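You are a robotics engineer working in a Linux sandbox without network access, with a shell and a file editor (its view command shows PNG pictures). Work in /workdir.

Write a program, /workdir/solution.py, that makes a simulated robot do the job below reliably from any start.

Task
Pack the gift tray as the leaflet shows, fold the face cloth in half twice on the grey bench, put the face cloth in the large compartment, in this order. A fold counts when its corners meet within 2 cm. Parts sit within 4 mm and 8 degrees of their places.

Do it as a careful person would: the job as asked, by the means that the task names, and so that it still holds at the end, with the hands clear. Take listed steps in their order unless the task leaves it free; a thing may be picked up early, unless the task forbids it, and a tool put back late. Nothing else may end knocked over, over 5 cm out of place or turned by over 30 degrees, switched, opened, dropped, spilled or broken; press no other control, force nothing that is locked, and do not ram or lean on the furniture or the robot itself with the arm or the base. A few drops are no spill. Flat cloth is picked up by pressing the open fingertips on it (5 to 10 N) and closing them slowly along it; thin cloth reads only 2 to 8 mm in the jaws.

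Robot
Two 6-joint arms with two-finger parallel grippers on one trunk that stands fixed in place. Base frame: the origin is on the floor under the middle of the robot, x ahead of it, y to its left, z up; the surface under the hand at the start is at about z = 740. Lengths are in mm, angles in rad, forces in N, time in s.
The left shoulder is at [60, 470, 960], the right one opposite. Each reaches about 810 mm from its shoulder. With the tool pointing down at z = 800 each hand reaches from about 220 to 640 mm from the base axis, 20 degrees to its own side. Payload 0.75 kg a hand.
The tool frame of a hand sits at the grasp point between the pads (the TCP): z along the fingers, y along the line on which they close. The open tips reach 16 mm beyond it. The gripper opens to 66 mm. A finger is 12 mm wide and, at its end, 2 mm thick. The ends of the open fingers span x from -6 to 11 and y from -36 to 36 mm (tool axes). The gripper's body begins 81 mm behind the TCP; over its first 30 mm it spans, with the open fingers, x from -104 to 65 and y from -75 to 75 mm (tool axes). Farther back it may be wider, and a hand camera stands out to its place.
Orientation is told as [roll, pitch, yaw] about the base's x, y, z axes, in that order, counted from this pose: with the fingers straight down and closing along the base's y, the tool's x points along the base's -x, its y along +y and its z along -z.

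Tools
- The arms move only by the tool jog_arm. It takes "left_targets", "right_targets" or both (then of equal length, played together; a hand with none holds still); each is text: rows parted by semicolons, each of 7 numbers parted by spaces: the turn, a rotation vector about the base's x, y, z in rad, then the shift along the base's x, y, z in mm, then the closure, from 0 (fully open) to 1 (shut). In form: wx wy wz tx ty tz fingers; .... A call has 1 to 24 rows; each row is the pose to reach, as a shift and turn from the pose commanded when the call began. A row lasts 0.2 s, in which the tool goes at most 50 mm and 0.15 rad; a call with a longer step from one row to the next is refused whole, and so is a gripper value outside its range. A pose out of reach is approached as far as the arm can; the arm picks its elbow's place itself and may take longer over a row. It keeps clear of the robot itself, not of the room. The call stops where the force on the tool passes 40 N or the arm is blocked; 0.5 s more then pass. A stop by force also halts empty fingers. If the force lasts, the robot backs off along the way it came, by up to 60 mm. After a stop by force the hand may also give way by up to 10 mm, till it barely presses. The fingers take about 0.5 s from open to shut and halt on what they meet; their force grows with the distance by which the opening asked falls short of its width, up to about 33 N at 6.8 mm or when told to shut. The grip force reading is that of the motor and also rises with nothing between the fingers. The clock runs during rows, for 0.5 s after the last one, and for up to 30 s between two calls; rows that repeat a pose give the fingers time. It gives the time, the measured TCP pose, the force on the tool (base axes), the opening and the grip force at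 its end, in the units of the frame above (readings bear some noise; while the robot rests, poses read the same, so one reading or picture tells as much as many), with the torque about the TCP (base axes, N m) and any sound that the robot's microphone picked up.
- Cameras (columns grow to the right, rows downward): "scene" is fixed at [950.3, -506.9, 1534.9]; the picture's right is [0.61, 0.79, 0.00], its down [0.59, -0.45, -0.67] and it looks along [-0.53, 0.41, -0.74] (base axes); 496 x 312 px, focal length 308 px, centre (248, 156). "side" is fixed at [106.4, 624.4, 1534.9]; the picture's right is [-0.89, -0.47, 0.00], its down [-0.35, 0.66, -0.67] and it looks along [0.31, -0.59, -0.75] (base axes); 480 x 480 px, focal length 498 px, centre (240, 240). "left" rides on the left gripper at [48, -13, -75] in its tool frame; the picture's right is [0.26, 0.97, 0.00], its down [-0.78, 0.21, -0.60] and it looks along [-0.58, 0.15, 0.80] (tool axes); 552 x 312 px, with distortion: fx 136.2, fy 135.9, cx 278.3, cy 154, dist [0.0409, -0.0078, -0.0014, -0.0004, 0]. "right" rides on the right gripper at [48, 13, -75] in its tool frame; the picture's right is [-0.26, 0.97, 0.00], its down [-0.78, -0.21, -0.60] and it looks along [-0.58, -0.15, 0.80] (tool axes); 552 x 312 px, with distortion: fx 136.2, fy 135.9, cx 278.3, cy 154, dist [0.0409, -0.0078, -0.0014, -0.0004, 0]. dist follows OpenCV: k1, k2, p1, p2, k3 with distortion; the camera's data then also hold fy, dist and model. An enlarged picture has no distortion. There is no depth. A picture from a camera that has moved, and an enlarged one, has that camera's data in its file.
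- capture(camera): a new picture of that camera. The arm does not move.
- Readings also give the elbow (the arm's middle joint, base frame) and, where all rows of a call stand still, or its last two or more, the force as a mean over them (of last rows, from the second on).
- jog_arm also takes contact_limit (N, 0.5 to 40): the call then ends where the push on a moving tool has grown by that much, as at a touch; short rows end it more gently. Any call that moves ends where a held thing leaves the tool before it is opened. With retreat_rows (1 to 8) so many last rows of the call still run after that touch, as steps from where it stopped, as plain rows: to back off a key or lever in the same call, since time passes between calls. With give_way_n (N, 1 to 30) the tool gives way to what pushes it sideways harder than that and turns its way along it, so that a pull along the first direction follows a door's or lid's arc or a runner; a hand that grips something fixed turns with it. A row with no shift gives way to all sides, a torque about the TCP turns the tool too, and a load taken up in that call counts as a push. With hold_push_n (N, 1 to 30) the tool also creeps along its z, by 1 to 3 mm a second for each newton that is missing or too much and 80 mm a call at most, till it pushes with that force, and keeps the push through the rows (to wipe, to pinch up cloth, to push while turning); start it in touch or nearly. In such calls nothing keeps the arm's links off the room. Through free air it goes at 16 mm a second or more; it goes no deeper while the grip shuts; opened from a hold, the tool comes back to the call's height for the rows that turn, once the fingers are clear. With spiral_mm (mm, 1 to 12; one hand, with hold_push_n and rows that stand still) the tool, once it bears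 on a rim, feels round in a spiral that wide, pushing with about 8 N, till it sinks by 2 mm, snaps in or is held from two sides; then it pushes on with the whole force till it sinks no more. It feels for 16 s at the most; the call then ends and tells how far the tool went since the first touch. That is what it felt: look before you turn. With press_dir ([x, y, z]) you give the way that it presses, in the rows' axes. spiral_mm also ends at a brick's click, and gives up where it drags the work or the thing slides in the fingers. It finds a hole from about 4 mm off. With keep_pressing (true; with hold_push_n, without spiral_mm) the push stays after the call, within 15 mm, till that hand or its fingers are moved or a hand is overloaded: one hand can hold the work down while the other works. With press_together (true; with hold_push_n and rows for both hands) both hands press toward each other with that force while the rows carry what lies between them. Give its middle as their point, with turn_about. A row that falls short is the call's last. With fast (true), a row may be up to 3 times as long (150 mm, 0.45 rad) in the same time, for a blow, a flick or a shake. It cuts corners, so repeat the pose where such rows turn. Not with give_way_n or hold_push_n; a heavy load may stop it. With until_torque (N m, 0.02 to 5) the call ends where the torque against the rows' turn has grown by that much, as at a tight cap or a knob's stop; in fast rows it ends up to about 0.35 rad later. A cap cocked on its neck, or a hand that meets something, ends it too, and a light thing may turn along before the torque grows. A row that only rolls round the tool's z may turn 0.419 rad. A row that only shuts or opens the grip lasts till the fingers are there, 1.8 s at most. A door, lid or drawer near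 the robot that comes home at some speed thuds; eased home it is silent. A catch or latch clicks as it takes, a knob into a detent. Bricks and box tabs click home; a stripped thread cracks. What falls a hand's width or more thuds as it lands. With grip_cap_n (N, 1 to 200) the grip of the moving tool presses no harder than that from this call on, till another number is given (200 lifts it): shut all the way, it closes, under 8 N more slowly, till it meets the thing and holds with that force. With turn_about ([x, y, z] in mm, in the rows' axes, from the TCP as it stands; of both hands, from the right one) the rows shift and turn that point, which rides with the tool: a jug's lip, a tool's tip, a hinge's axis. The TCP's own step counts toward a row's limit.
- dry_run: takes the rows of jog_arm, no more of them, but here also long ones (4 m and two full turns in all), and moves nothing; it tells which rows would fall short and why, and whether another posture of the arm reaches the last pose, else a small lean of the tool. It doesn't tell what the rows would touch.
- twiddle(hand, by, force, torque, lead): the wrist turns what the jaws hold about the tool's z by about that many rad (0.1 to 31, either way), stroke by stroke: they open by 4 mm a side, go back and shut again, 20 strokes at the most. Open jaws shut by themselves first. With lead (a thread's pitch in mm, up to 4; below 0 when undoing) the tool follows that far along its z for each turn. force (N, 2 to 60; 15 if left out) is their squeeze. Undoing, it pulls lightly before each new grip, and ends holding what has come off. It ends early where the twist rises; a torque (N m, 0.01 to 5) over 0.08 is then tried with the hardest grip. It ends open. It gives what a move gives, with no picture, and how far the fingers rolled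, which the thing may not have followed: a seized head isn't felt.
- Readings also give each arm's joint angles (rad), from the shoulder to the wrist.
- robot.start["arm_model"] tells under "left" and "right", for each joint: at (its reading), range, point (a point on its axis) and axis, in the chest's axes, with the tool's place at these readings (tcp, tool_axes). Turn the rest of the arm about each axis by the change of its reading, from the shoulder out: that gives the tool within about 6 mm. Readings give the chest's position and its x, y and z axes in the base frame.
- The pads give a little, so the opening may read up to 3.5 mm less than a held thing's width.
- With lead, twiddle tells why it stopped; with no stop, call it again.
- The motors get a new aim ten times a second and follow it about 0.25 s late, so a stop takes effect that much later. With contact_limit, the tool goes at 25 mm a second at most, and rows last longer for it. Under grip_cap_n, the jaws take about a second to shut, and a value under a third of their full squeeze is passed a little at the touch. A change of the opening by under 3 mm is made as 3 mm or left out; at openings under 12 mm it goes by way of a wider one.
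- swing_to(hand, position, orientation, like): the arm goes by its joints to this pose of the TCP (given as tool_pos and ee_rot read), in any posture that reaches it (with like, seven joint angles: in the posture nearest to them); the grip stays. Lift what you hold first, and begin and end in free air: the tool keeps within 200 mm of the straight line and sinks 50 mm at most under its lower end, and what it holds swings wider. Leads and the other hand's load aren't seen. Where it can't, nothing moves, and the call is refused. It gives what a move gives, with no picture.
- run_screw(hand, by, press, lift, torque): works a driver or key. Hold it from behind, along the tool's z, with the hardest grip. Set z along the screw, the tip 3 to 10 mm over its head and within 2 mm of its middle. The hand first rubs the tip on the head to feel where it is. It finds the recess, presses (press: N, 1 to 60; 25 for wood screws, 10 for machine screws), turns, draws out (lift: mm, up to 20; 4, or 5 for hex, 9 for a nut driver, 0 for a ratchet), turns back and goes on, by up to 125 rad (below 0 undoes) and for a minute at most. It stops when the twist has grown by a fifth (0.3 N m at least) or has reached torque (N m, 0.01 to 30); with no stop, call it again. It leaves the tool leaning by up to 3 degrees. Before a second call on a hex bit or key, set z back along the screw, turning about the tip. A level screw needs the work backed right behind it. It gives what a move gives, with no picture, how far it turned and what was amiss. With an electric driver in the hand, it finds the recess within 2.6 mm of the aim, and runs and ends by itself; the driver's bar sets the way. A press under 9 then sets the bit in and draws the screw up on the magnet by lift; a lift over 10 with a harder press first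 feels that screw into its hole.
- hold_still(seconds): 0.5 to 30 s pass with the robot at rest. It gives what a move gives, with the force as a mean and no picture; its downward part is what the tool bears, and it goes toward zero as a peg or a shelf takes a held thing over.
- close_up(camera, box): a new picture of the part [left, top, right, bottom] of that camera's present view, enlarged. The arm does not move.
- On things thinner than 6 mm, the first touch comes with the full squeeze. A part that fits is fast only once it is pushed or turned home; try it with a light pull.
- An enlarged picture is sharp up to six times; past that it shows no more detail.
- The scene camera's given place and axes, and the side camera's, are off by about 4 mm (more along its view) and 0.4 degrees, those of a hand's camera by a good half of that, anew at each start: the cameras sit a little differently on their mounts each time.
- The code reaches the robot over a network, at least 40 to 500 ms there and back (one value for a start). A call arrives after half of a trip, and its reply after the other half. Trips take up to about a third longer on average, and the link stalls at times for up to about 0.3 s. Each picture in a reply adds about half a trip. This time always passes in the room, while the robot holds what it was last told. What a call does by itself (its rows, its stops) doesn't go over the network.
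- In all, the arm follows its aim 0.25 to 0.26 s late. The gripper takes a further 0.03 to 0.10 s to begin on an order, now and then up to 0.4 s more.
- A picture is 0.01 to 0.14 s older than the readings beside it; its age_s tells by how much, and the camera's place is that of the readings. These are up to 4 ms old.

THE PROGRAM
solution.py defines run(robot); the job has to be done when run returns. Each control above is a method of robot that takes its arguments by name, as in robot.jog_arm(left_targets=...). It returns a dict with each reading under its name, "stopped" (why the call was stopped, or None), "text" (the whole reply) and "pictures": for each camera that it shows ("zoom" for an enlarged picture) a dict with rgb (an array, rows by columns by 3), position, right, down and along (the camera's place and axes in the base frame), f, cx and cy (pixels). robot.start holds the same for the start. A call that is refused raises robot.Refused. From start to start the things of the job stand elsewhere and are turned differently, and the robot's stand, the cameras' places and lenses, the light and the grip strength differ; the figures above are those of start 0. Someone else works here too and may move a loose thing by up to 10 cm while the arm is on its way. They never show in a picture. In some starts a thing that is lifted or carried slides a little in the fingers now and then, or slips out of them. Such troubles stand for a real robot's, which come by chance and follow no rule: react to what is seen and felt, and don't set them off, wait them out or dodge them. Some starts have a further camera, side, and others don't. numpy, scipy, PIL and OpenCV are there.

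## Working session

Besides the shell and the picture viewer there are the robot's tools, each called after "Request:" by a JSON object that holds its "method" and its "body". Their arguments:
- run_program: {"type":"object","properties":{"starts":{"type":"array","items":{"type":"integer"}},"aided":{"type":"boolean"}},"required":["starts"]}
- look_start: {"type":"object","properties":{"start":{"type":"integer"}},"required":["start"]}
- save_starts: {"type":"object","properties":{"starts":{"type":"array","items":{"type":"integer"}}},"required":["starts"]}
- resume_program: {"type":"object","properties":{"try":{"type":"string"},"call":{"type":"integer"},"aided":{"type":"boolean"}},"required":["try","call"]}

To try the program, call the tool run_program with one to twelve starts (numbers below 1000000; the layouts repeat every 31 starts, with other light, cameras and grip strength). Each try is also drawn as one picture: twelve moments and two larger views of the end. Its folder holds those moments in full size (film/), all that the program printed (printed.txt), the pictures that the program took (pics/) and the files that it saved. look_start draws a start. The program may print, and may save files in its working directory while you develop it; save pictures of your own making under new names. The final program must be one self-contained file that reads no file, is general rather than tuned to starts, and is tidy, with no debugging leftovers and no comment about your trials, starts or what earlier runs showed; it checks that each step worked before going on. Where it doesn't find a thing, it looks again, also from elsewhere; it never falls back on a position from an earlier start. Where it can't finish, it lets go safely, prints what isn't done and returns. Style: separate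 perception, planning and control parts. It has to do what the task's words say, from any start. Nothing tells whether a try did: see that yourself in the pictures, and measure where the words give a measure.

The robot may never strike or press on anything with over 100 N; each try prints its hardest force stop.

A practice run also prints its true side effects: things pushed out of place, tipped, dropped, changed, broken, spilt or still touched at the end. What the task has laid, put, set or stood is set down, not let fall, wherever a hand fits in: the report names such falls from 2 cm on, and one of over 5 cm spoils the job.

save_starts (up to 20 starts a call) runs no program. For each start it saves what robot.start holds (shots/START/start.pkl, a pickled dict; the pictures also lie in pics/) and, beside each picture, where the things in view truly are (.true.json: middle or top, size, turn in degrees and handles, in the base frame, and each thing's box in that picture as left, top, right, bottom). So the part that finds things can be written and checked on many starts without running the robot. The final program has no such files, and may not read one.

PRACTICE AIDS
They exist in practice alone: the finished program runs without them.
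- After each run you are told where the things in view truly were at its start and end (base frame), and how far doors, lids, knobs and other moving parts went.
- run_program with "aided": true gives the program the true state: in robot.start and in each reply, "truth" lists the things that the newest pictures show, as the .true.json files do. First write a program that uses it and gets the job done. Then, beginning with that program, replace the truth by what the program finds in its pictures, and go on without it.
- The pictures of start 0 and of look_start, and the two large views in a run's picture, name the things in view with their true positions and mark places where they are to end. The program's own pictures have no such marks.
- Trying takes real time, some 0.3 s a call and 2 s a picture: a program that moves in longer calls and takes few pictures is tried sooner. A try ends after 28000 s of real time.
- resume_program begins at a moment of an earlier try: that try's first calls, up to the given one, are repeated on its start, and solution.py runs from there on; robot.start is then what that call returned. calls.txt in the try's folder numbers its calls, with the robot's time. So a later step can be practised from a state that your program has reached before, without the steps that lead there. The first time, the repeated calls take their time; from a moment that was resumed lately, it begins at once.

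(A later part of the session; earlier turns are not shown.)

```bash
cd /workdir; cat src/a_geometry.py src/b_models.py src/e_control.py
```

```text
"""Pack the gift tray, fold the face cloth twice and lay it in the large compartment.

Lengths are in mm and angles in rad. A frame is a 4 x 4 matrix. A pose is the vector
[x, y, z, yaw, lean_x, lean_y] of the fingertips of a tool that points down but for its lean.
"""
import itertools

import cv2
import numpy as np
from scipy import ndimage
from scipy.spatial import ConvexHull
from scipy.spatial.transform import Rotation

BENCH = 740.0
HANDS = ("left", "right")


class Trouble(Exception):
    """A step that could not be done."""


# ======================================================================== geometry

UP = np.array([0.0, 0.0, 1.0])
TOOL_DOWN = np.diag([-1.0, 1.0, -1.0])
FINGERTIPS = np.array([3.3, 0.0, 16.0])
WRIST = np.array([0.0, 0.0, -200.0])


def turn(vector):
    return cv2.Rodrigues(np.array(vector, float))[0]


def turn_vector(axes):
    return Rotation.from_matrix(axes).as_rotvec()


def nearest_turn(matrix):
    u, _, v = np.linalg.svd(matrix)
    return u @ v


def norm(vector):
    return np.linalg.norm(vector, axis=-1)


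def unit(vector):
    return vector / np.maximum(norm(vector), 1e-9)[..., None]


def cross(first, second):
    """The cross product of vectors in a plane."""
    return first[..., 0] * second[..., 1] - first[..., 1] * second[..., 0]


def wrap(angle, period=2 * np.pi):
    return (angle + period / 2) % period - period / 2


def heading(angle):
    return np.array([np.cos(angle), np.sin(angle)])


def angle_of(vector):
    return np.arctan2(vector[1], vector[0])


def frame(origin, axes=np.eye(3)):
    result = np.eye(4)
    result[:3, :3], result[:3, 3] = axes, origin
    return result


def level_frame(x, y, z, yaw):
    return frame([x, y, z], turn(UP * yaw))


def nudge(change):
    """The frame of a small shift and turn."""
    return frame(change[:3], turn(change[3:6]))


def inverse(rigid):
    return frame(-rigid[:3, :3].T @ rigid[:3, 3], rigid[:3, :3].T)


def apply(rigid, points):
    return points @ rigid[:3, :3].T + rigid[:3, 3]


def yaw_of(rigid):
    return angle_of(rigid[:, 0])


def tilt_of(rigid):
    return np.arccos(np.clip(rigid[2, 2], -1, 1))


def make_pose(place, z, yaw, lean=(0.0, 0.0)):
    return np.array([place[0], place[1], z, yaw, lean[0], lean[1]])


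def raised(pose, by):
    return pose + np.array([0, 0, by, 0, 0, 0])


def tool_frame(pose):
    axes = turn([pose[5], -pose[4], 0]) @ turn(UP * pose[3]) @ TOOL_DOWN
    return frame(pose[:3] - axes @ FINGERTIPS, axes)


def drawn_back(pose, by):
    """The pose moved backward along the fingers."""
    return pose - np.r_[by * tool_frame(pose)[:3, 2], 0, 0, 0]


def wrist_of(pose):
    return apply(tool_frame(pose), WRIST)


def swung(pose, goal):
    """The pose with the goal's place and yaw that is reached from the given one by the wrist alone."""
    result = np.r_[goal[:2], pose[2], goal[3], pose[4:]]
    for _ in range(6):
        miss = wrist_of(result) - wrist_of(pose)
        result += np.r_[0, 0, -miss[2], 0, miss[:2] / norm(FINGERTIPS - WRIST)]
    return result


def pose_of(tool, near_yaw):
    pointing = tool[:3, 2]
    lean = unit(pointing[:2]) * np.arccos(np.clip(-pointing[2], -1, 1))
    yaw = angle_of((turn([-lean[1], lean[0], 0]) @ tool[:3, :3] @ TOOL_DOWN)[:, 0])
    return np.r_[apply(tool, FINGERTIPS), near_yaw + wrap(yaw - near_yaw), lean]


class Arm:
    """Kinematics of one arm."""

    JOINTS = [0, 1, 3, 4, 5, 6]

    def __init__(self, model, chest):
        self.zero = np.array(model["at"])[self.JOINTS]
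        self.points = np.array(model["point"])[self.JOINTS] + chest
        self.axes = unit(np.array(model["axis"])[self.JOINTS])
        self.tool = frame(np.array(model["tcp"]) + chest, nearest_turn(np.array(model["tool_axes"]).T))
        self.shoulder = self.points[1]

    def links(self, joints):
        link = np.eye(4)
        for point, axis, angle in zip(self.points, self.axes, joints - self.zero):
            axes = turn(axis * angle)
            link = link @ frame(point - axes @ point, axes)
            yield link

    def tool_at(self, joints):
        *_, last = self.links(joints)
        return last @ self.tool

    def joints_for(self, target, joints):
        """The joint angles near the given ones that bring the tool nearest to the target."""
        for _ in range(25):
            links = list(self.links(joints))
            tool = links[-1] @ self.tool
            miss = np.r_[target[:3, 3] - tool[:3, 3], 200 * turn_vector(target[:3, :3] @ tool[:3, :3].T)]
            if norm(miss) < 0.02:
                break
            axes = np.array([link[:3, :3] @ axis for link, axis in zip(links, self.axes)])
            points = np.array([apply(link, point) for link, point in zip(links, self.points)])
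            slopes = np.hstack([np.cross(axes, tool[:3, 3] - points), 200 * axes]).T
            step = np.linalg.solve(slopes.T @ slopes + 25 * np.eye(6), slopes.T @ miss)
            joints = joints + step / max(1.0, abs(step).max() / 0.3)
        return joints

    def bearing(self, place):
        return angle_of(np.asarray(place)[:2] - self.shoulder[:2])

    def stretch(self, pose):
        """How far the wrist is from the shoulder in this pose."""
        return norm(wrist_of(pose) - self.shoulder)


# ================================================================= the things' shapes

def block(x, y, z):
    """Corners of the box with these three ranges."""
    return np.array(list(itertools.product(x, y, z)), float)


def ring(radius, z, centre=(0.0, 0.0), count=32):
    return np.array([[*(centre + radius * heading(a)), z] for a in np.arange(count) * 2 * np.pi / count])


def rounded_block(length, width, height, corner, foot, brim):
    """Points of a box on z = 0 whose upright, lower and upper edges are rounded with these radii."""
    centres = itertools.product((corner - length / 2, length / 2 - corner), (corner - width / 2, width / 2 - corner))
    levels = [(z, radius * inset) for rise, inset in ((0, 1), (0.3, 0.3), (1, 0))
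              for z, radius in ((rise * foot, foot), (height - rise * brim, brim))]
    points = np.vstack([ring(corner - inset, z, centre, 16) for centre in centres for z, inset in levels])
    return points[ConvexHull(points).vertices]


def rim(length, width, z, centre=(0.0, 0.0)):
    """Points every few mm round a level rectangle."""
    xs, ys = (middle + np.linspace(-size / 2, size / 2, int(size / 3)) for middle, size in zip(centre, (length, width)))
    return np.vstack([block(xs, ys[[0, -1]], [z]), block(xs[[0, -1]], ys, [z])])


class Shape:
    """Convex pieces, and the mix of log red, green and blue that is higher inside them than around them.

    Steps of that mix outside its span come from shading or from other things.
    """

    def __init__(self, name, size, pieces, contrast, colours=(), hollows=(), span=(-9, 9)):
        self.name, self.size, self.pieces = name, np.array(size, float), pieces
        self.contrast, self.span, self.colours, self.hollows = np.array(contrast), span, colours, hollows

    @property
    def body(self):
        """Points whose hull is what the shape hides."""
        points = np.vstack(self.pieces)
        return np.vstack([points, points * [1, 1, 0]]) if self is LIGHT else points


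def finger_pieces(gap):
    """The ends of both fingers, in the tool's frame."""
    finger = np.array([[-1.6, 0.2, 16], [8.2, 0.2, 16], [-1.6, 2.2, 16], [8.2, 2.2, 16],
                       [-13, 3.3, -16], [14.4, 3.3, -16], [-13, 17.2, -16], [14.4, 17.2, -16]])
    return [(finger + [0, gap / 2, 0]) * [1, side, 1] for side in (1, -1)]


INSERT_TOP, TRAY_FLOOR, WELLS_X, WELLS_Y = 11.4, 4.0, -93.2, 79.5
LARGE_COMPARTMENT, COMPARTMENT_SIZE = np.array([50.0, 0.0, TRAY_FLOOR]), np.array([182.0, 212.0])
INSERT_WINDOW = [block((-141.5, -44.5), (-107, 107), [z]) for z in (INSERT_TOP, 28)]
TRAY_WALLS = np.vstack([rim(287, 217, 28), rim(100, 217, 28, (WELLS_X, 0))])
TRAY = Shape("gift tray", (290, 220, 28), [block((-145, 145), (-108.6, 108.6), (0, 28))], (0.4, 0, -1),
             ["brown", "teal", "pink"],
             [block((WELLS_X - 30.4, WELLS_X + 30.4), (-52.2, 52.2), [INSERT_TOP]),
              ring(20, INSERT_TOP, (WELLS_X, WELLS_Y)), ring(20, INSERT_TOP, (WELLS_X, -WELLS_Y))])
DISH = Shape("soap dish", (102, 58, 18), [rounded_block(102, 58, 18, 8.5, 5, 2)], (-1, 1, 0), ["teal"], span=(-0.02, 0.18))
RACK = Shape("slatted rack", (88, 48, 23),
             [block((-44, 44), (16 * side, 24 * side), (0, 16.5)) for side in (1, -1)]
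             + [block((x - 4.8, x + 4.8), (-24, 24), (16.5, 23)) for x in np.linspace(-39.2, 39.2, 5)],
             (1, 0, -1), ["brown"])
SOAP = Shape("guest soap", (66, 44, 22), [rounded_block(66, 44, 22, 3.5, 3, 3)], (1.2, -0.7, 0.5), ["pink"])
LIGHT = Shape("tea light", (38, 38, 24), [ring(18.9, 24)], (1, -1, 0), ["pink"])
FINGERS = Shape("fingers", (0, 0, 0), [], (-0.3, -0.3, -0.3))


# ========================================================================= control

class Hand:
    """One arm's readings, and what is known of its commands."""

    FRICTION = np.array([4.0, 14.0, 7.5, 5.0, 6.0, 4.0]) / 1000
    SAG = np.array([0.0, 0.0, -22.0, 0.0, 11.0, 0.0]) / 1000
    WIDEST = 66.0

    def __init__(self, name, world, start):
        self.name, self.world, self.arm = name, world, world.arms[name]
        self.lead, self.pressing = np.zeros(6), None
        self.read(start)
        self.gap = self.opening if self.opening < self.WIDEST - 1 else self.WIDEST

    def read(self, reply):
        self.world.arm_moved(self.name, np.array(reply[self.name + "_joint angles"])[Arm.JOINTS])
        self.opening = self.world.openings[self.name] = reply[self.name + "_opening"]

    @property
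    def tool(self):
        return self.world.tool(self.name)

    @property
    def pose(self):
        tool = self.tool
        return pose_of(tool, self.arm.bearing(tool[:3, 3]))

    def command(self):
        """The frame that the motors are thought to aim at."""
        if self.pressing is not None:
            return self.pressing
        return self.arm.tool_at(self.world.joints[self.name] + self.SAG + self.lead)

    def commands_for(self, poses):
        """Frames to command so that the tool passes these poses in spite of the joints' friction."""
        offsets = self.world.joint_offsets(self.name)
        joints = resting = self.world.joints[self.name]
        for pose in poses:
            joints = self.arm.joints_for(tool_frame(pose), joints + offsets) - offsets
            moving = abs(joints - resting) > 0.0012
            self.lead = np.where(moving, np.sign(joints - resting) * self.FRICTION, self.lead)
            resting = np.where(moving, joints, resting)
            yield self.arm.tool_at(resting + self.SAG + self.lead)


class Motion:
    """Moves the hands along paths of poses."""

    def __init__(self, robot, world):
        self.robot = robot
        self.hands = {name: Hand(name, world, robot.start) for name in HANDS}

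    def call(self, tool, **arguments):
        reply = getattr(self.robot, tool)(**arguments)
        for hand in self.hands.values():
            hand.read(reply)
        return reply

    def follow(self, paths, step=36.0, gaps=None, press=False, **options):
        """Takes each hand through its poses, in step with the other. Tells why it stopped, if it did.

        With press, the last pose lies beyond something on which the hand is to bear.
        """
        corners = {hand: np.array([hand.pose, *path]) for hand, path in paths.items()}
        legs = np.max([np.maximum(norm(np.diff(c[:, :3], axis=0)), 290 * norm(np.diff(c[:, 3:], axis=0)))
                       for c in corners.values()], axis=0)
        times = np.concatenate([k + np.linspace(0, 1, max(1, int(np.ceil(leg / step))) + 1)[1:]
                                for k, leg in enumerate(legs)])
        plans = {}
        for hand, poses in corners.items():
            dense = np.array([np.interp(times, np.arange(len(poses)), column) for column in poses.T]).T
            frames = [hand.command(), *hand.commands_for(dense)]
            gap = (gaps or {}).get(hand, hand.gap)
            plans[hand] = list(zip(frames, np.linspace(hand.gap, gap, len(frames))))
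            hand.pressing = frames[-1] if press else None
        return self.play(self.refined(plans), options)

    @staticmethod
    def refined(plans):
        """The plans with rows put in where a step would be too long."""
        result = {hand: plan[:1] for hand, plan in plans.items()}
        for k in range(1, len(next(iter(plans.values())))):
            steps = {hand: row_between(plan[k - 1][0], plan[k][0]) for hand, plan in plans.items()}
            count = int(max(max(norm(s[:3]) / 0.145, norm(s[3:]) / 48) for s in steps.values())) + 1
            for hand, step in steps.items():
                before = plans[hand][k - 1][0]
                result[hand] += [(frame(before[:3, 3] + step[3:] * share, turn(step[:3] * share) @ before[:3, :3]),
                                  plans[hand][k][1]) for share in np.arange(1, count + 1) / count]
        return result

    def play(self, plans, options):
        rows = len(next(iter(plans.values()))) - 1
        for part in np.array_split(np.arange(1, rows + 1), (rows + 23) // 24):
            targets = {}
            for hand, plan in plans.items():
                targets[hand.name + "_targets"] = ";".join(
                    " ".join("%.4f" % value for value in
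                             [*row_between(plan[part[0] - 1][0], plan[k][0]), 1 - plan[k][1] / Hand.WIDEST])
                    for k in part)
                hand.gap = plan[part[-1]][1]
            reply = self.call("jog_arm", **targets, **options)
            stopped = reply["stopped"] or ("out of reach" if "out of reach" in reply["text"] else None)
            if stopped:
                for hand in plans:
                    hand.lead, hand.pressing = np.zeros(6), None
                return stopped
        return None

    def settle(self, targets, within=1.5, tries=2):
        """Corrects a move's sideways miss; a small one with the wrist alone, which sticks least."""
        for _ in range(tries):
            paths = {}
            for hand, pose in targets.items():
                miss = pose - hand.pose
                if max(norm(miss[:2]), 80 * abs(miss[3])) > within:
                    paths[hand] = [swung(hand.pose, pose) if norm(miss[:2]) < 7 else pose]
            if not paths or self.follow(paths):
                return

    def sink(self, hand, depth, within=1.5, down=-UP, **options):
        """Lowers the hand by a depth. Tells why it stopped, if it did."""
        start, way = hand.pose, np.r_[down, 0, 0, 0]
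        stopped = self.follow({hand: [start + depth * way]}, step=7, **options)
        short = depth - (hand.pose - start) @ way
        if not stopped and short > within:
            stopped = self.follow({hand: [start + (depth - 0.35 * short) * way]}, **options)
        return stopped

    def set_jaws(self, gaps, rows=1, **options):
        """Brings the jaws to these gaps while the arms stand still."""
        for count in (rows, 1, 1):
            plans = {hand: [(np.eye(4), value) for value in np.linspace(hand.gap, gap, count + 1)]
                     for hand, gap in gaps.items()}
            if self.play(plans, options) != "out of reach":
                return

    def wait(self, seconds):
        self.call("hold_still", seconds=seconds)


def row_between(first, second):
    return np.r_[turn_vector(second[:3, :3] @ first[:3, :3].T), second[:3, 3] - first[:3, 3]]
```

```bash
cd /workdir; cat src/c_perception.py src/c_perception2.py
```

```text
# ====================================================================== perception

class View:
    """An undistorted picture with its camera's data."""

    def __init__(self, camera, picture, joints=None, opening=None):
        self.camera, self.joints, self.opening = camera, joints, opening
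        self.read_frame = camera_frame(picture)
        self.focal, self.centre = picture["f"], np.array([picture["cx"], picture["cy"]]) - 0.5
        self.rgb = cv2.GaussianBlur(picture["rgb"].astype(np.float32), (0, 0), 0.7)
        self.log = np.log(self.rgb + 12)
        tint = np.ptp(self.log, axis=2)
        level = self.log.mean(axis=2)
        self.white = np.median(self.log[(tint < max(0.16, np.percentile(tint, 3))) & (level > 4.3)]
                               if ((tint < 0.16) & (level > 4.3)).mean() > 0.03 else np.full((1, 3), 5.0), axis=0)
        dark = (level < min(self.white.mean() - 0.62, 4.35)) & (tint < 0.2)
        self.robot = cv2.dilate(cv2.morphologyEx(dark.astype(np.uint8), cv2.MORPH_OPEN, np.ones((5, 5))),
                                np.ones((5, 5)))

    def pixels(self, points):
        """Where points in the camera's axes show."""
        return self.centre + self.focal * points[..., :2] / np.maximum(points[..., 2:], 1.0)

    def sample(self, image, pixels):
        """The image at these pixels; NaN outside it."""
        maps = pixels.astype(np.float32)
        return cv2.remap(image.astype(np.float32), maps[..., 0], maps[..., 1], cv2.INTER_LINEAR,
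                         borderMode=cv2.BORDER_CONSTANT, borderValue=(np.nan,) * 4)

    def coloured(self, colours):
        """Mask of the pixels of some colour classes."""
        log = cv2.GaussianBlur(self.log, (0, 0), 0.7) - self.white
        red, blue, level = log[..., 0] - log[..., 1], log[..., 2] - log[..., 1], log.mean(axis=2)
        masks = {"teal": (red < -0.13) & (blue > -0.2) & (blue < 0.1),
                 "brown": (red - blue > 0.24) & (red > 0.06) & (blue < -0.11) & (blue < -0.6 * red),
                 "pink": (red > 0.11) & (blue > -0.4 * red - 0.05) & (blue < 0.55 * red),
                 "purple": (blue > 0.14) & (red > 0.06) & (blue > 0.9 * red)}
        return np.any([masks[colour] for colour in colours], axis=0) & (level > -1.45)


def camera_frame(picture):
    return frame(picture["position"], nearest_turn(np.array([picture[k] for k in ("right", "down", "along")]).T))


class Plan:
    """A map of the bench as seen from above."""

    def __init__(self, low, high, cell):
        self.low, self.cell = np.array(low, float), cell
        self.places = np.stack(np.meshgrid(*(np.arange(a, b, cell) for a, b in zip(low, high))), axis=-1)

    def drawn(self, view, camera, image, z):
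        """The image laid on the level z; NaN where the view does not reach."""
        points = np.concatenate([self.places, np.full(self.places.shape[:2] + (1,), z)], axis=-1)
        return view.sample(image, view.pixels(apply(inverse(camera), points)).clip(-9, 9999))

    def disc(self, diameter):
        return cv2.getStructuringElement(cv2.MORPH_ELLIPSE, (int(diameter / self.cell) | 1,) * 2)

    def outlines(self, mask):
        """The outlines of the mask's patches, the largest first."""
        found = cv2.findContours(mask.astype(np.uint8), cv2.RETR_EXTERNAL, cv2.CHAIN_APPROX_NONE)[0]
        return [self.low + self.cell * c[:, 0] for c in sorted(found, key=cv2.contourArea, reverse=True)]


def stencils(shape, yaw, cell):
    """Pairs of masks: where the shape's colour should show from above, and where it should not."""
    border = 20 if shape is TRAY else 11
    half = int((norm(shape.size[:2]) / 2 + border) / cell) + 1
    grid = np.stack(np.meshgrid(*[np.arange(-half, half + 1) * cell] * 2), axis=-1)
    x, y = grid @ heading(yaw), grid @ heading(yaw + np.pi / 2)
    beyond = norm(grid) - 19 if shape is LIGHT else np.maximum(abs(x) - shape.size[0] / 2, abs(y) - shape.size[1] / 2)
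    inside, outside = beyond < -1, (beyond > 3) & (beyond < border)
    if shape is not TRAY:
        return [(inside, outside)]
    insert = (abs(x - WELLS_X) < 46) & (abs(y) < 104)
    cut_out = (abs(x - WELLS_X) < 27) & (abs(y) < 49)
    return [(inside & ~insert, outside), (cut_out, insert & (abs(x - WELLS_X) > 30))]


def sightings(view, camera, shape, low, high, count=3):
    """Places in an area that look like the shape, as (score, place, yaw), the likeliest first."""
    margin = shape.size[0] / 2 + 25
    plan = Plan(np.asarray(low) - margin, np.asarray(high) + margin, 5.0 if shape is TRAY else 2.5)
    z = BENCH + shape.size[2] * (1.0 if shape is LIGHT else 0.5)
    seen = (plan.drawn(view, camera, view.robot, z) < 0.5).astype(np.float32)
    mask = (plan.drawn(view, camera, view.coloured(shape.colours), z) > 0.5).astype(np.float32)
    if shape is not TRAY:
        mask = cv2.morphologyEx(mask, cv2.MORPH_CLOSE, plan.disc(17))

    def share(stencil):
        kernel = (stencil / stencil.sum()).astype(np.float32)
        visible, coloured = (cv2.filter2D(image, -1, kernel, borderType=cv2.BORDER_CONSTANT)
                             for image in (seen, mask * seen))
        return (coloured + 0.15 * (1 - visible)) / (visible + 0.3 * (1 - visible))

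    yaws = [0.0] if shape is LIGHT else np.radians(np.arange(0, 360 if shape is TRAY else 180, 7.5))
    scores = [np.mean([share(inside) - share(outside) for inside, outside in stencils(shape, yaw, plan.cell)], axis=0)
              for yaw in yaws]
    best, which = np.max(scores, axis=0), np.argmax(scores, axis=0)
    best[~((plan.places >= low) & (plan.places <= high)).all(axis=2)] = 0
    result = []
    while len(result) < count and best.max() > 0.42:
        peak = np.unravel_index(best.argmax(), best.shape)
        result.append((best[peak], plan.places[peak], yaws[which[peak]]))
        best[norm(plan.places - plan.places[peak]) < 0.45 * (shape.size[0] + shape.size[1])] = 0
    return result


def covered_bench(world, views, plan, colours):
    """Mask of the cells that show one of the colours in some view and bare bench in none."""
    result = np.zeros(plan.places.shape[:2], bool)
    for z in (BENCH + 3, BENCH + 22):
        taken, bare = np.zeros_like(result), np.zeros_like(result)
        for view in views:
            camera = world.camera(view)
            shown = plan.drawn(view, camera, view.coloured(colours), z)
            taken |= shown > 0.5
            bare |= (shown < 0.5) & (plan.drawn(view, camera, view.robot, z) < 0.5)
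        result |= taken & ~bare
    return cv2.morphologyEx(result.astype(np.uint8), cv2.MORPH_OPEN, plan.disc(12)) > 0


def flat_outline(piece, to_camera):
    """The piece's corners that make its outline, in order, and where they lie in the picture plane."""
    points = apply(to_camera, piece)
    flat = points[:, :2] / np.maximum(points[:, 2:], 1.0)
    order = cv2.convexHull((flat * 1000).astype(np.float32), returnPoints=False)[:, 0]
    return piece[order], flat[order]


def covered(flat_points, outline, margin=0.0):
    """Which points of the picture plane lie within a convex outline."""
    sides = unit(np.roll(outline, -1, axis=0) - outline)
    return (cross(sides, flat_points[:, None] - outline) > -margin).all(axis=1)


def rim_points(piece, to_camera, spacing):
    """Points along the piece's outline, with their places and outward normals in the picture plane."""
    corners, flat = flat_outline(piece, to_camera)
    following = np.roll(corners, -1, axis=0)
    lengths = np.maximum(norm(following - corners), 1e-6)
    ends = np.cumsum(lengths)
    along = np.arange(spacing / 2, ends[-1], spacing)
    side = np.searchsorted(ends, along)
    points = following[side] + (corners - following)[side] * ((ends[side] - along) / lengths[side])[:, None]
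    tangents = unit(np.roll(flat, -1, axis=0) - flat)[side]
    seen = apply(to_camera, points)
    ahead = seen[:, 2] > 15
    return points[ahead], seen[ahead, :2] / seen[ahead, 2:], (tangents[:, ::-1] * [1, -1])[ahead]


def visible_rims(view, thing, to_camera, screens):
    """Points of the thing's outline that nothing hides, with their outward normals in the picture."""
    shape = thing.shape
    pieces = finger_pieces(view.opening) if shape is FINGERS else shape.pieces
    outlines = [flat_outline(piece, to_camera)[1] for piece in pieces]
    pixel = 1 / view.focal
    groups = []
    for k, piece in enumerate(pieces):
        points, flat, normals = rim_points(piece, to_camera, 1.2 if shape is FINGERS else shape.size[1] / 30)
        free = points[:, 2] > (-12 if shape is FINGERS else thing.sunk - 0.1)
        for other in outlines[:k] + outlines[k + 1:]:
            free &= ~covered(flat + 3 * pixel * normals, other, 1.5 * pixel)
        groups.append((points[free], flat[free], normals[free]))
    if shape is TRAY:
        floor, brim = INSERT_WINDOW
        for piece, window, sign in [(floor, brim, -1), (brim, floor, -1)] + [(cut, brim, 1) for cut in shape.hollows]:
            points, flat, normals = rim_points(piece, to_camera, 3.0 if sign > 0 else 5.0)
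            free = covered(flat, flat_outline(window, to_camera)[1], -3 * pixel)
            groups.append((points[free], flat[free], sign * normals[free]))
    points, flat, normals = (np.concatenate(column) for column in zip(*groups))
    pixels = view.centre + view.focal * flat
    free = ((pixels > 6) & (pixels < np.array(view.robot.shape[::-1]) - 7)).all(axis=1)
    for screen in screens:
        free &= ~covered(flat, screen, 4 * pixel)
    if shape is not FINGERS:
        free[free] = view.robot[tuple(pixels[free].round().astype(int).T[::-1])] == 0
    return points[free], pixels[free], normals[free]


def find_edges(view, shape, pixels, normals, reach):
    """How far along each normal the shape's edge lies, in pixels; NaN where none shows within reach."""
    offsets = np.arange(-np.ceil(reach.max()) - 5, np.ceil(reach.max()) + 5.1, 0.5)
    lines = pixels[:, None] + offsets[:, None] * normals[:, None]
    profile = view.sample(((view.log - view.white) @ shape.contrast).clip(*shape.span), lines)
    if shape is not FINGERS:
        profile[~(view.sample(view.robot, lines) < 0.5)] = np.nan
    smooth = ndimage.uniform_filter1d(np.nan_to_num(profile), 4, axis=1) + 0 * profile
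    steps = np.nan_to_num(smooth[:, 6:-14] + smooth[:, 7:-13] - smooth[:, 14:-6] - smooth[:, 15:-5]) / 2
    middles = offsets[10:-10]
    steps[abs(middles) > reach[:, None] + 0.5] = 0
    best = np.argmax(steps * np.exp(-0.5 * (middles / reach[:, None]) ** 2), axis=1)
    rows = np.arange(len(pixels))
    colours = np.nan_to_num(view.sample(view.rgb, lines))[rows[:, None], best[:, None] + np.arange(4, 17)]
    across = colours[:, :2].mean(axis=1) - colours[:, -2:].mean(axis=1)
    slopes = np.einsum("nkc,nc->nk", -np.diff(colours, axis=1), across)
    slopes = np.maximum(slopes - 0.3 * slopes.max(axis=1, keepdims=True), 0) + 1e-9
    fine = slopes @ np.arange(-2.75, 3, 0.5) / slopes.sum(axis=1)
    return np.where(steps[rows, best] > 0.07, middles[best] + fine, np.nan)


class Belief:
    """A Gaussian over named blocks of small corrections."""

    def __init__(self):
        self.blocks, self.mean, self.spread = {}, np.zeros(0), np.zeros((0, 0))

    def fade(self, name, keep, deviations):
        """Keeps a share of what is known of a block and adds fresh doubt."""
        if name not in self.blocks:
            self.blocks[name] = len(self.mean) + np.arange(len(deviations))
            self.mean = np.pad(self.mean, (0, len(deviations)))
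            self.spread = np.pad(self.spread, (0, len(deviations)))
        index = self.blocks[name]
        self.mean[index] *= keep
        self.spread[index] *= keep
        self.spread[:, index] *= keep
        self.spread[index, index] += np.square(deviations)


class Thing:
    """A thing's place: in the base frame, or in the tool's frame of the hand that holds it.

    sunk is how deep it sits in something else; contents gives the places, in its frame, of the things in it.
    """

    def __init__(self, shape):
        self.shape, self.base, self.holder = shape, None, None
        self.sunk, self.contents = 0.0, {}


class World:
    """What is known of the arms' errors and the things' places, and its upkeep from pictures."""

    JOINT_ERROR = np.radians([1.2, 1.0, 1.2, 3.0, 2.0, 2.0])
    JOINT_PLAY = np.radians([0.08, 0.08, 0.1, 0.2, 0.2, 0.2])
    MOUNT_ERROR = [2.5, 2.5, 2.5, 0.003, 0.003, 0.003]

    def __init__(self, start):
        self.arms = {hand: Arm(start["arm_model"][hand], np.array(start["chest position"])) for hand in HANDS}
        self.joints = {hand: np.array(start[hand + "_joint angles"])[Arm.JOINTS] for hand in HANDS}
        self.openings = {hand: start[hand + "_opening"] for hand in HANDS}
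        self.mounts = {hand: inverse(self.arms[hand].tool_at(self.joints[hand]))
                       @ camera_frame(start["pictures"][hand]) for hand in HANDS}
        self.belief = Belief()
        self.belief.fade("scene", 0, [4, 4, 6, 0.007, 0.007, 0.007])
        for hand in HANDS:
            self.belief.fade((hand, "joints"), 0, self.JOINT_ERROR)
            self.belief.fade((hand, "play"), 0, self.JOINT_PLAY)
            self.belief.fade((hand, "mount"), 0, self.MOUNT_ERROR)

    def part(self, name, mean=None):
        return (self.belief.mean if mean is None else mean)[self.belief.blocks[name]]

    def joint_offsets(self, hand, mean=None):
        return self.part((hand, "joints"), mean) + self.part((hand, "play"), mean)

    def arm_moved(self, hand, joints):
        """Takes a new reading; joints that have moved may sit differently in their play."""
        moved = norm(joints - self.joints[hand])
        keep = np.exp(-moved / 0.25)
        self.belief.fade((hand, "play"), keep, self.JOINT_PLAY * np.sqrt(1 - keep ** 2))
        self.belief.fade((hand, "joints"), 1, np.full(6, 0.0012 * np.sqrt(moved)))
        self.joints[hand] = joints

    def tool(self, hand):
        return self.arms[hand].tool_at(self.joints[hand] + self.joint_offsets(hand))

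    def camera(self, view, mean=None):
        if view.camera not in HANDS:
            return view.read_frame @ nudge(self.part(view.camera, mean))
        arm = self.arms[view.camera]
        error = arm.tool_at(view.joints + self.joint_offsets(view.camera, mean)) @ inverse(arm.tool_at(view.joints))
        return error @ view.read_frame @ nudge(self.part((view.camera, "mount"), mean))

    def place_of(self, thing):
        own = thing.base @ nudge(self.part(thing))
        return self.tool(thing.holder) @ own if thing.holder else own

    def put(self, thing, base, deviations, holder=None, sunk=0.0):
        thing.base, thing.holder, thing.sunk = base, holder, sunk
        self.belief.fade(thing, 0, deviations)

    def lay(self, thing, place, yaw, doubt, z=BENCH):
        """Notes that the thing lies level at about this place."""
        self.put(thing, level_frame(*place, z, yaw), [doubt, doubt, 0.2, 0.002, 0.002, min(doubt / 60, 0.3)])

    def jostled(self, thing):
        """Notes that the thing may have been pushed a little."""
        self.belief.fade(thing, 1, [2.5, 2.5, 0, 0, 0, 0.012])

    def to_camera(self, view, things, mean):
        """Each thing's frame in the camera's axes."""
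        from_base = inverse(self.camera(view, mean))
        result = []
        for thing in things:
            own = np.eye(4) if thing.shape is FINGERS else thing.base @ nudge(self.part(thing, mean))
            if thing.holder or thing.shape is FINGERS:
                result.append(inverse(self.mounts[view.camera] @ nudge(self.part((view.camera, "mount"), mean))) @ own)
            else:
                result.append(from_base @ own)
        return result

    def fit(self, view, things, reaches, guess=None):
        """Fits the things' outlines, given from front to back, to the picture's edges.

        Returns the new mean and spread and, for each thing, the share of its outline that was found.
        """
        names = [(view.camera, kind) for kind in ("joints", "play", "mount")] if view.camera in HANDS else [view.camera]
        index = np.concatenate([self.belief.blocks[name] for name in names + things if name in self.belief.blocks])
        prior = np.linalg.inv(self.belief.spread)
        mean = self.belief.mean.copy() if guess is None else guess
        for reach in reaches:
            edges = self.edges(view, things, mean, reach)
            found = np.concatenate([~np.isnan(edge[3]) for edge in edges])
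            doubt, wide = (np.concatenate([edge[k] for edge in edges]) for k in (4, 5))
            misses = self.misses(view, things, edges, mean)
            slopes = np.zeros((len(misses), len(mean)))
            for k in index:
                slopes[:, k] = (self.misses(view, things, edges, mean + 1e-5 * np.eye(len(mean))[k]) - misses) / 1e-5
            step = np.zeros(len(mean))
            for scale in np.maximum([wide, wide / 2, wide / 3, wide / 4], 0.7):
                weights = found / (1 + ((misses + slopes @ step) / scale) ** 2) ** 2 / doubt ** 2
                information = prior + slopes.T * weights @ slopes
                step = np.linalg.solve(information, prior @ (self.belief.mean - mean) - slopes.T @ (weights * misses))
            mean = mean + step
        close = np.split(found & (abs(misses + slopes @ step) < 1.5), np.cumsum([len(e[0]) for e in edges])[:-1])
        return mean, np.linalg.inv(information), [part.sum() / max(len(part), 25) for part in close]

    def edges(self, view, things, mean, reach):
        result, screens = [], []
        if view.camera in HANDS and things[0].shape is not FINGERS:
            to_camera = self.to_camera(view, [Thing(FINGERS)], mean)[0]
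            screens = [flat_outline(piece, to_camera)[1] for piece in finger_pieces(view.opening)]
        for thing, to_camera in zip(things, self.to_camera(view, things, mean)):
            screens += [flat_outline(other.shape.body, to_camera @ place)[1] for other, place in thing.contents.items()]
            points, pixels, normals = visible_rims(view, thing, to_camera, screens)
            scale = view.focal / apply(to_camera, points)[:, 2]
            wide = np.clip(reach * scale, 2.5, 45)
            offsets = find_edges(view, thing.shape, pixels, normals, wide) if len(points) else np.zeros(0)
            doubt = np.hypot(0.35, 0.2 * scale) * np.sqrt(1 + len(points) / 12)
            result.append((points, pixels, normals, offsets, doubt, wide))
            if thing.shape is not FINGERS:
                screens.append(flat_outline(thing.shape.body, to_camera)[1])
        return result

    def misses(self, view, things, edges, mean):
        return np.concatenate([((view.pixels(apply(to_camera, points)) - pixels) * normals).sum(axis=1)
                               - np.nan_to_num(offsets) for to_camera, (points, pixels, normals, offsets, *_)
                               in zip(self.to_camera(view, things, mean), edges)])

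    def update(self, view, things, reach, guess=None, least=0.5):
        """Takes the fit in if every thing was found within reach and the result is believable."""
        reaches = [reach, *np.geomspace(reach, 1.0, int(2 * np.log(reach)) + 2), 0.5]
        mean, spread, shares = self.fit(view, things, reaches, guess)
        change = mean - self.belief.mean
        if min(shares) < least or change @ np.linalg.solve(self.belief.spread, change) > 60:
            return False
        self.belief.mean, self.belief.spread = mean, (spread + spread.T) / 2
        return True

    def update_at(self, view, thing, place, yaw, level=True):
        """Updates with a thing that was sighted, moved or not: level on the bench, or else lying on something."""
        before = (thing.base, self.belief.mean.copy(), self.belief.spread.copy())
        period = 2 * np.pi if thing.shape is TRAY else np.pi
        turned = 0.0 if thing.shape is LIGHT else wrap(yaw - yaw_of(thing.base), period)
        guess = self.belief.mean.copy()
        guess[self.belief.blocks[thing]] = [*apply(inverse(thing.base), np.array([*place, BENCH]))[:2], 0, 0, 0, turned]
        if level and abs(thing.base[2, 3] - BENCH) < 1 and self.update(view, [thing], 8, guess):
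            return True
        if level:
            self.lay(thing, place, yaw, 20)
        else:
            eye, spot = self.camera(view)[:3, 3], np.array([*place, BENCH + thing.shape.size[2] / 2])
            spot += (eye - spot) * 12 / (eye[2] - spot[2])
            self.put(thing, level_frame(*spot[:2], BENCH + 12, yaw), [12, 12, 9, 0.2, 0.2, 0.25])
        if self.update(view, [thing], 8):
            return True
        thing.base, self.belief.mean, self.belief.spread = before
        return False

    def outline_points(self, thing):
        half = thing.shape.size / 2
        return apply(self.place_of(thing), block((-half[0], half[0]), (-half[1], half[1]), (0, 2 * half[2])))


class Eyes:
    """Takes pictures."""

    def __init__(self, robot, world):
        self.robot, self.world = robot, world

    def look(self, camera, points=None, margin=12):
        """A picture of the camera's whole view, or of the part in which the points show."""
        first = self.robot.start["pictures"][camera]
        size = np.array(first["rgb"].shape[1::-1], float)
        low, high = np.zeros(2), size
        if points is not None:
            place = self.world.tool(camera) @ self.world.mounts[camera] if camera in HANDS else camera_frame(first)
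            seen = apply(inverse(place), points)
            pixels = [first["cx"], first["cy"]] + first["f"] * seen[:, :2] / np.maximum(seen[:, 2:], 10)
            low, high = (pixels.min(axis=0) - margin).clip(0, size), (pixels.max(axis=0) + margin).clip(0, size)
            half = size / 2 * np.clip(max((high - low) / size), 0.3, 1.0)
            middle = ((low + high) / 2).clip(half, size - half)
            low, high = middle - half, middle + half
        reply = self.robot.close_up(camera=camera, box=[round(float(value), 1) for value in (*low, *high)])
        return View(camera, reply["pictures"]["zoom"], self.world.joints.get(camera), self.world.openings.get(camera))


class Corner:
    """A square corner of the cloth. The cloth fills the quarter turn that follows yaw; a low flaw marks a clear one."""

    def __init__(self, place, yaw, flaw=0.0):
        self.place, self.yaw, self.flaw = place, yaw, flaw

    def at(self, first, second):
        """The place that lies so far along its first and its second edge."""
        return self.place + first * heading(self.yaw) + second * heading(self.yaw + np.pi / 2)


class ClothOutline:
    """The outline that the cloth has in a view if it lies at the level z: points 1 mm apart, anticlockwise."""

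    def __init__(self, view, camera, centre, radius, z):
        plan = Plan(centre - radius, centre + radius, 1.0)
        mask = (plan.drawn(view, camera, view.coloured(["purple"]), z) > 0.5).astype(np.uint8)
        mask = cv2.morphologyEx(cv2.morphologyEx(mask, cv2.MORPH_CLOSE, plan.disc(5)), cv2.MORPH_OPEN, plan.disc(3))
        self.area = float(mask.sum())
        self.points, self.clear = np.zeros((0, 2)), np.zeros(0, bool)
        if self.area < 600:
            return
        points = ndimage.gaussian_filter1d(plan.outlines(mask)[0][::-1], 1.2, axis=0, mode="wrap")
        lengths = np.r_[0, np.cumsum(norm(np.diff(points, axis=0)))]
        self.points = np.array([np.interp(np.arange(lengths[-1]), lengths, column) for column in points.T]).T
        outward = unit(np.roll(self.points, -3, axis=0) - np.roll(self.points, 3, axis=0))[:, ::-1] * [1, -1]
        beside = np.c_[self.points + 6 * outward, np.full(len(outward), z)]
        level = view.sample((view.log - view.white).mean(axis=2), view.pixels(apply(inverse(camera), beside))[None])[0]
        self.clear = (level > -0.82) & (abs(self.points - centre) < radius - 3).all(axis=1)

    def corners(self, arm=36, bluntness=3.5):
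        """The places where two straight stretches of that length meet squarely, the clearest first."""
        count = len(self.points)
        if count < 3 * arm:
            return []
        lines, flaws = [], 0.0
        for way in (1, -1):
            index = (np.arange(count)[:, None] + way * np.arange(int(1.5 * bluntness) + 1, arm)) % count
            stretch = self.points[index]
            middle = stretch.mean(axis=1)
            along = unit(np.einsum("k,nkc->nc", np.linspace(-1, 1, index.shape[1]), stretch))
            lines.append((middle, along))
            bend = abs(cross(along[:, None], stretch - middle[:, None])).max(axis=1)
            flaws = flaws + (bend / 2.0) ** 2 + 12 * (1 - self.clear[index].mean(axis=1))
        (first_middle, first), (second_middle, second) = lines
        sine = cross(first, second)
        places = first_middle + first * (cross(second_middle - first_middle, second) / np.maximum(sine, 0.1))[:, None]
        skew = np.arctan2(sine, (first * second).sum(axis=1)) - np.pi / 2
        flaws = flaws + (skew / 0.2) ** 2 + (norm(places - self.points) / bluntness) ** 2
        best = np.flatnonzero((flaws < 9) & (flaws == ndimage.minimum_filter1d(flaws, arm, mode="wrap")))
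        return sorted((Corner(places[k], angle_of(first[k]) + skew[k] / 2, flaws[k]) for k in best),
                      key=lambda corner: corner.flaw)

    def box(self):
        """The corners of the least rectangle round the outline, anticlockwise from the far right one, and its sides."""
        centre, sides, degrees = cv2.minAreaRect(self.points.astype(np.float32))
        yaw = wrap(np.radians(degrees), np.pi / 2)
        sides = np.array(sides if abs(wrap(np.radians(degrees) - yaw, np.pi)) < 1 else sides[::-1])
        corners = [Corner(centre + x * sides[0] / 2 * heading(yaw) + y * sides[1] / 2 * heading(yaw + np.pi / 2),
                          yaw + (k + 1) * np.pi / 2) for k, (x, y) in enumerate(((1, -1), (1, 1), (-1, 1), (-1, -1)))]
        return corners, sides
```

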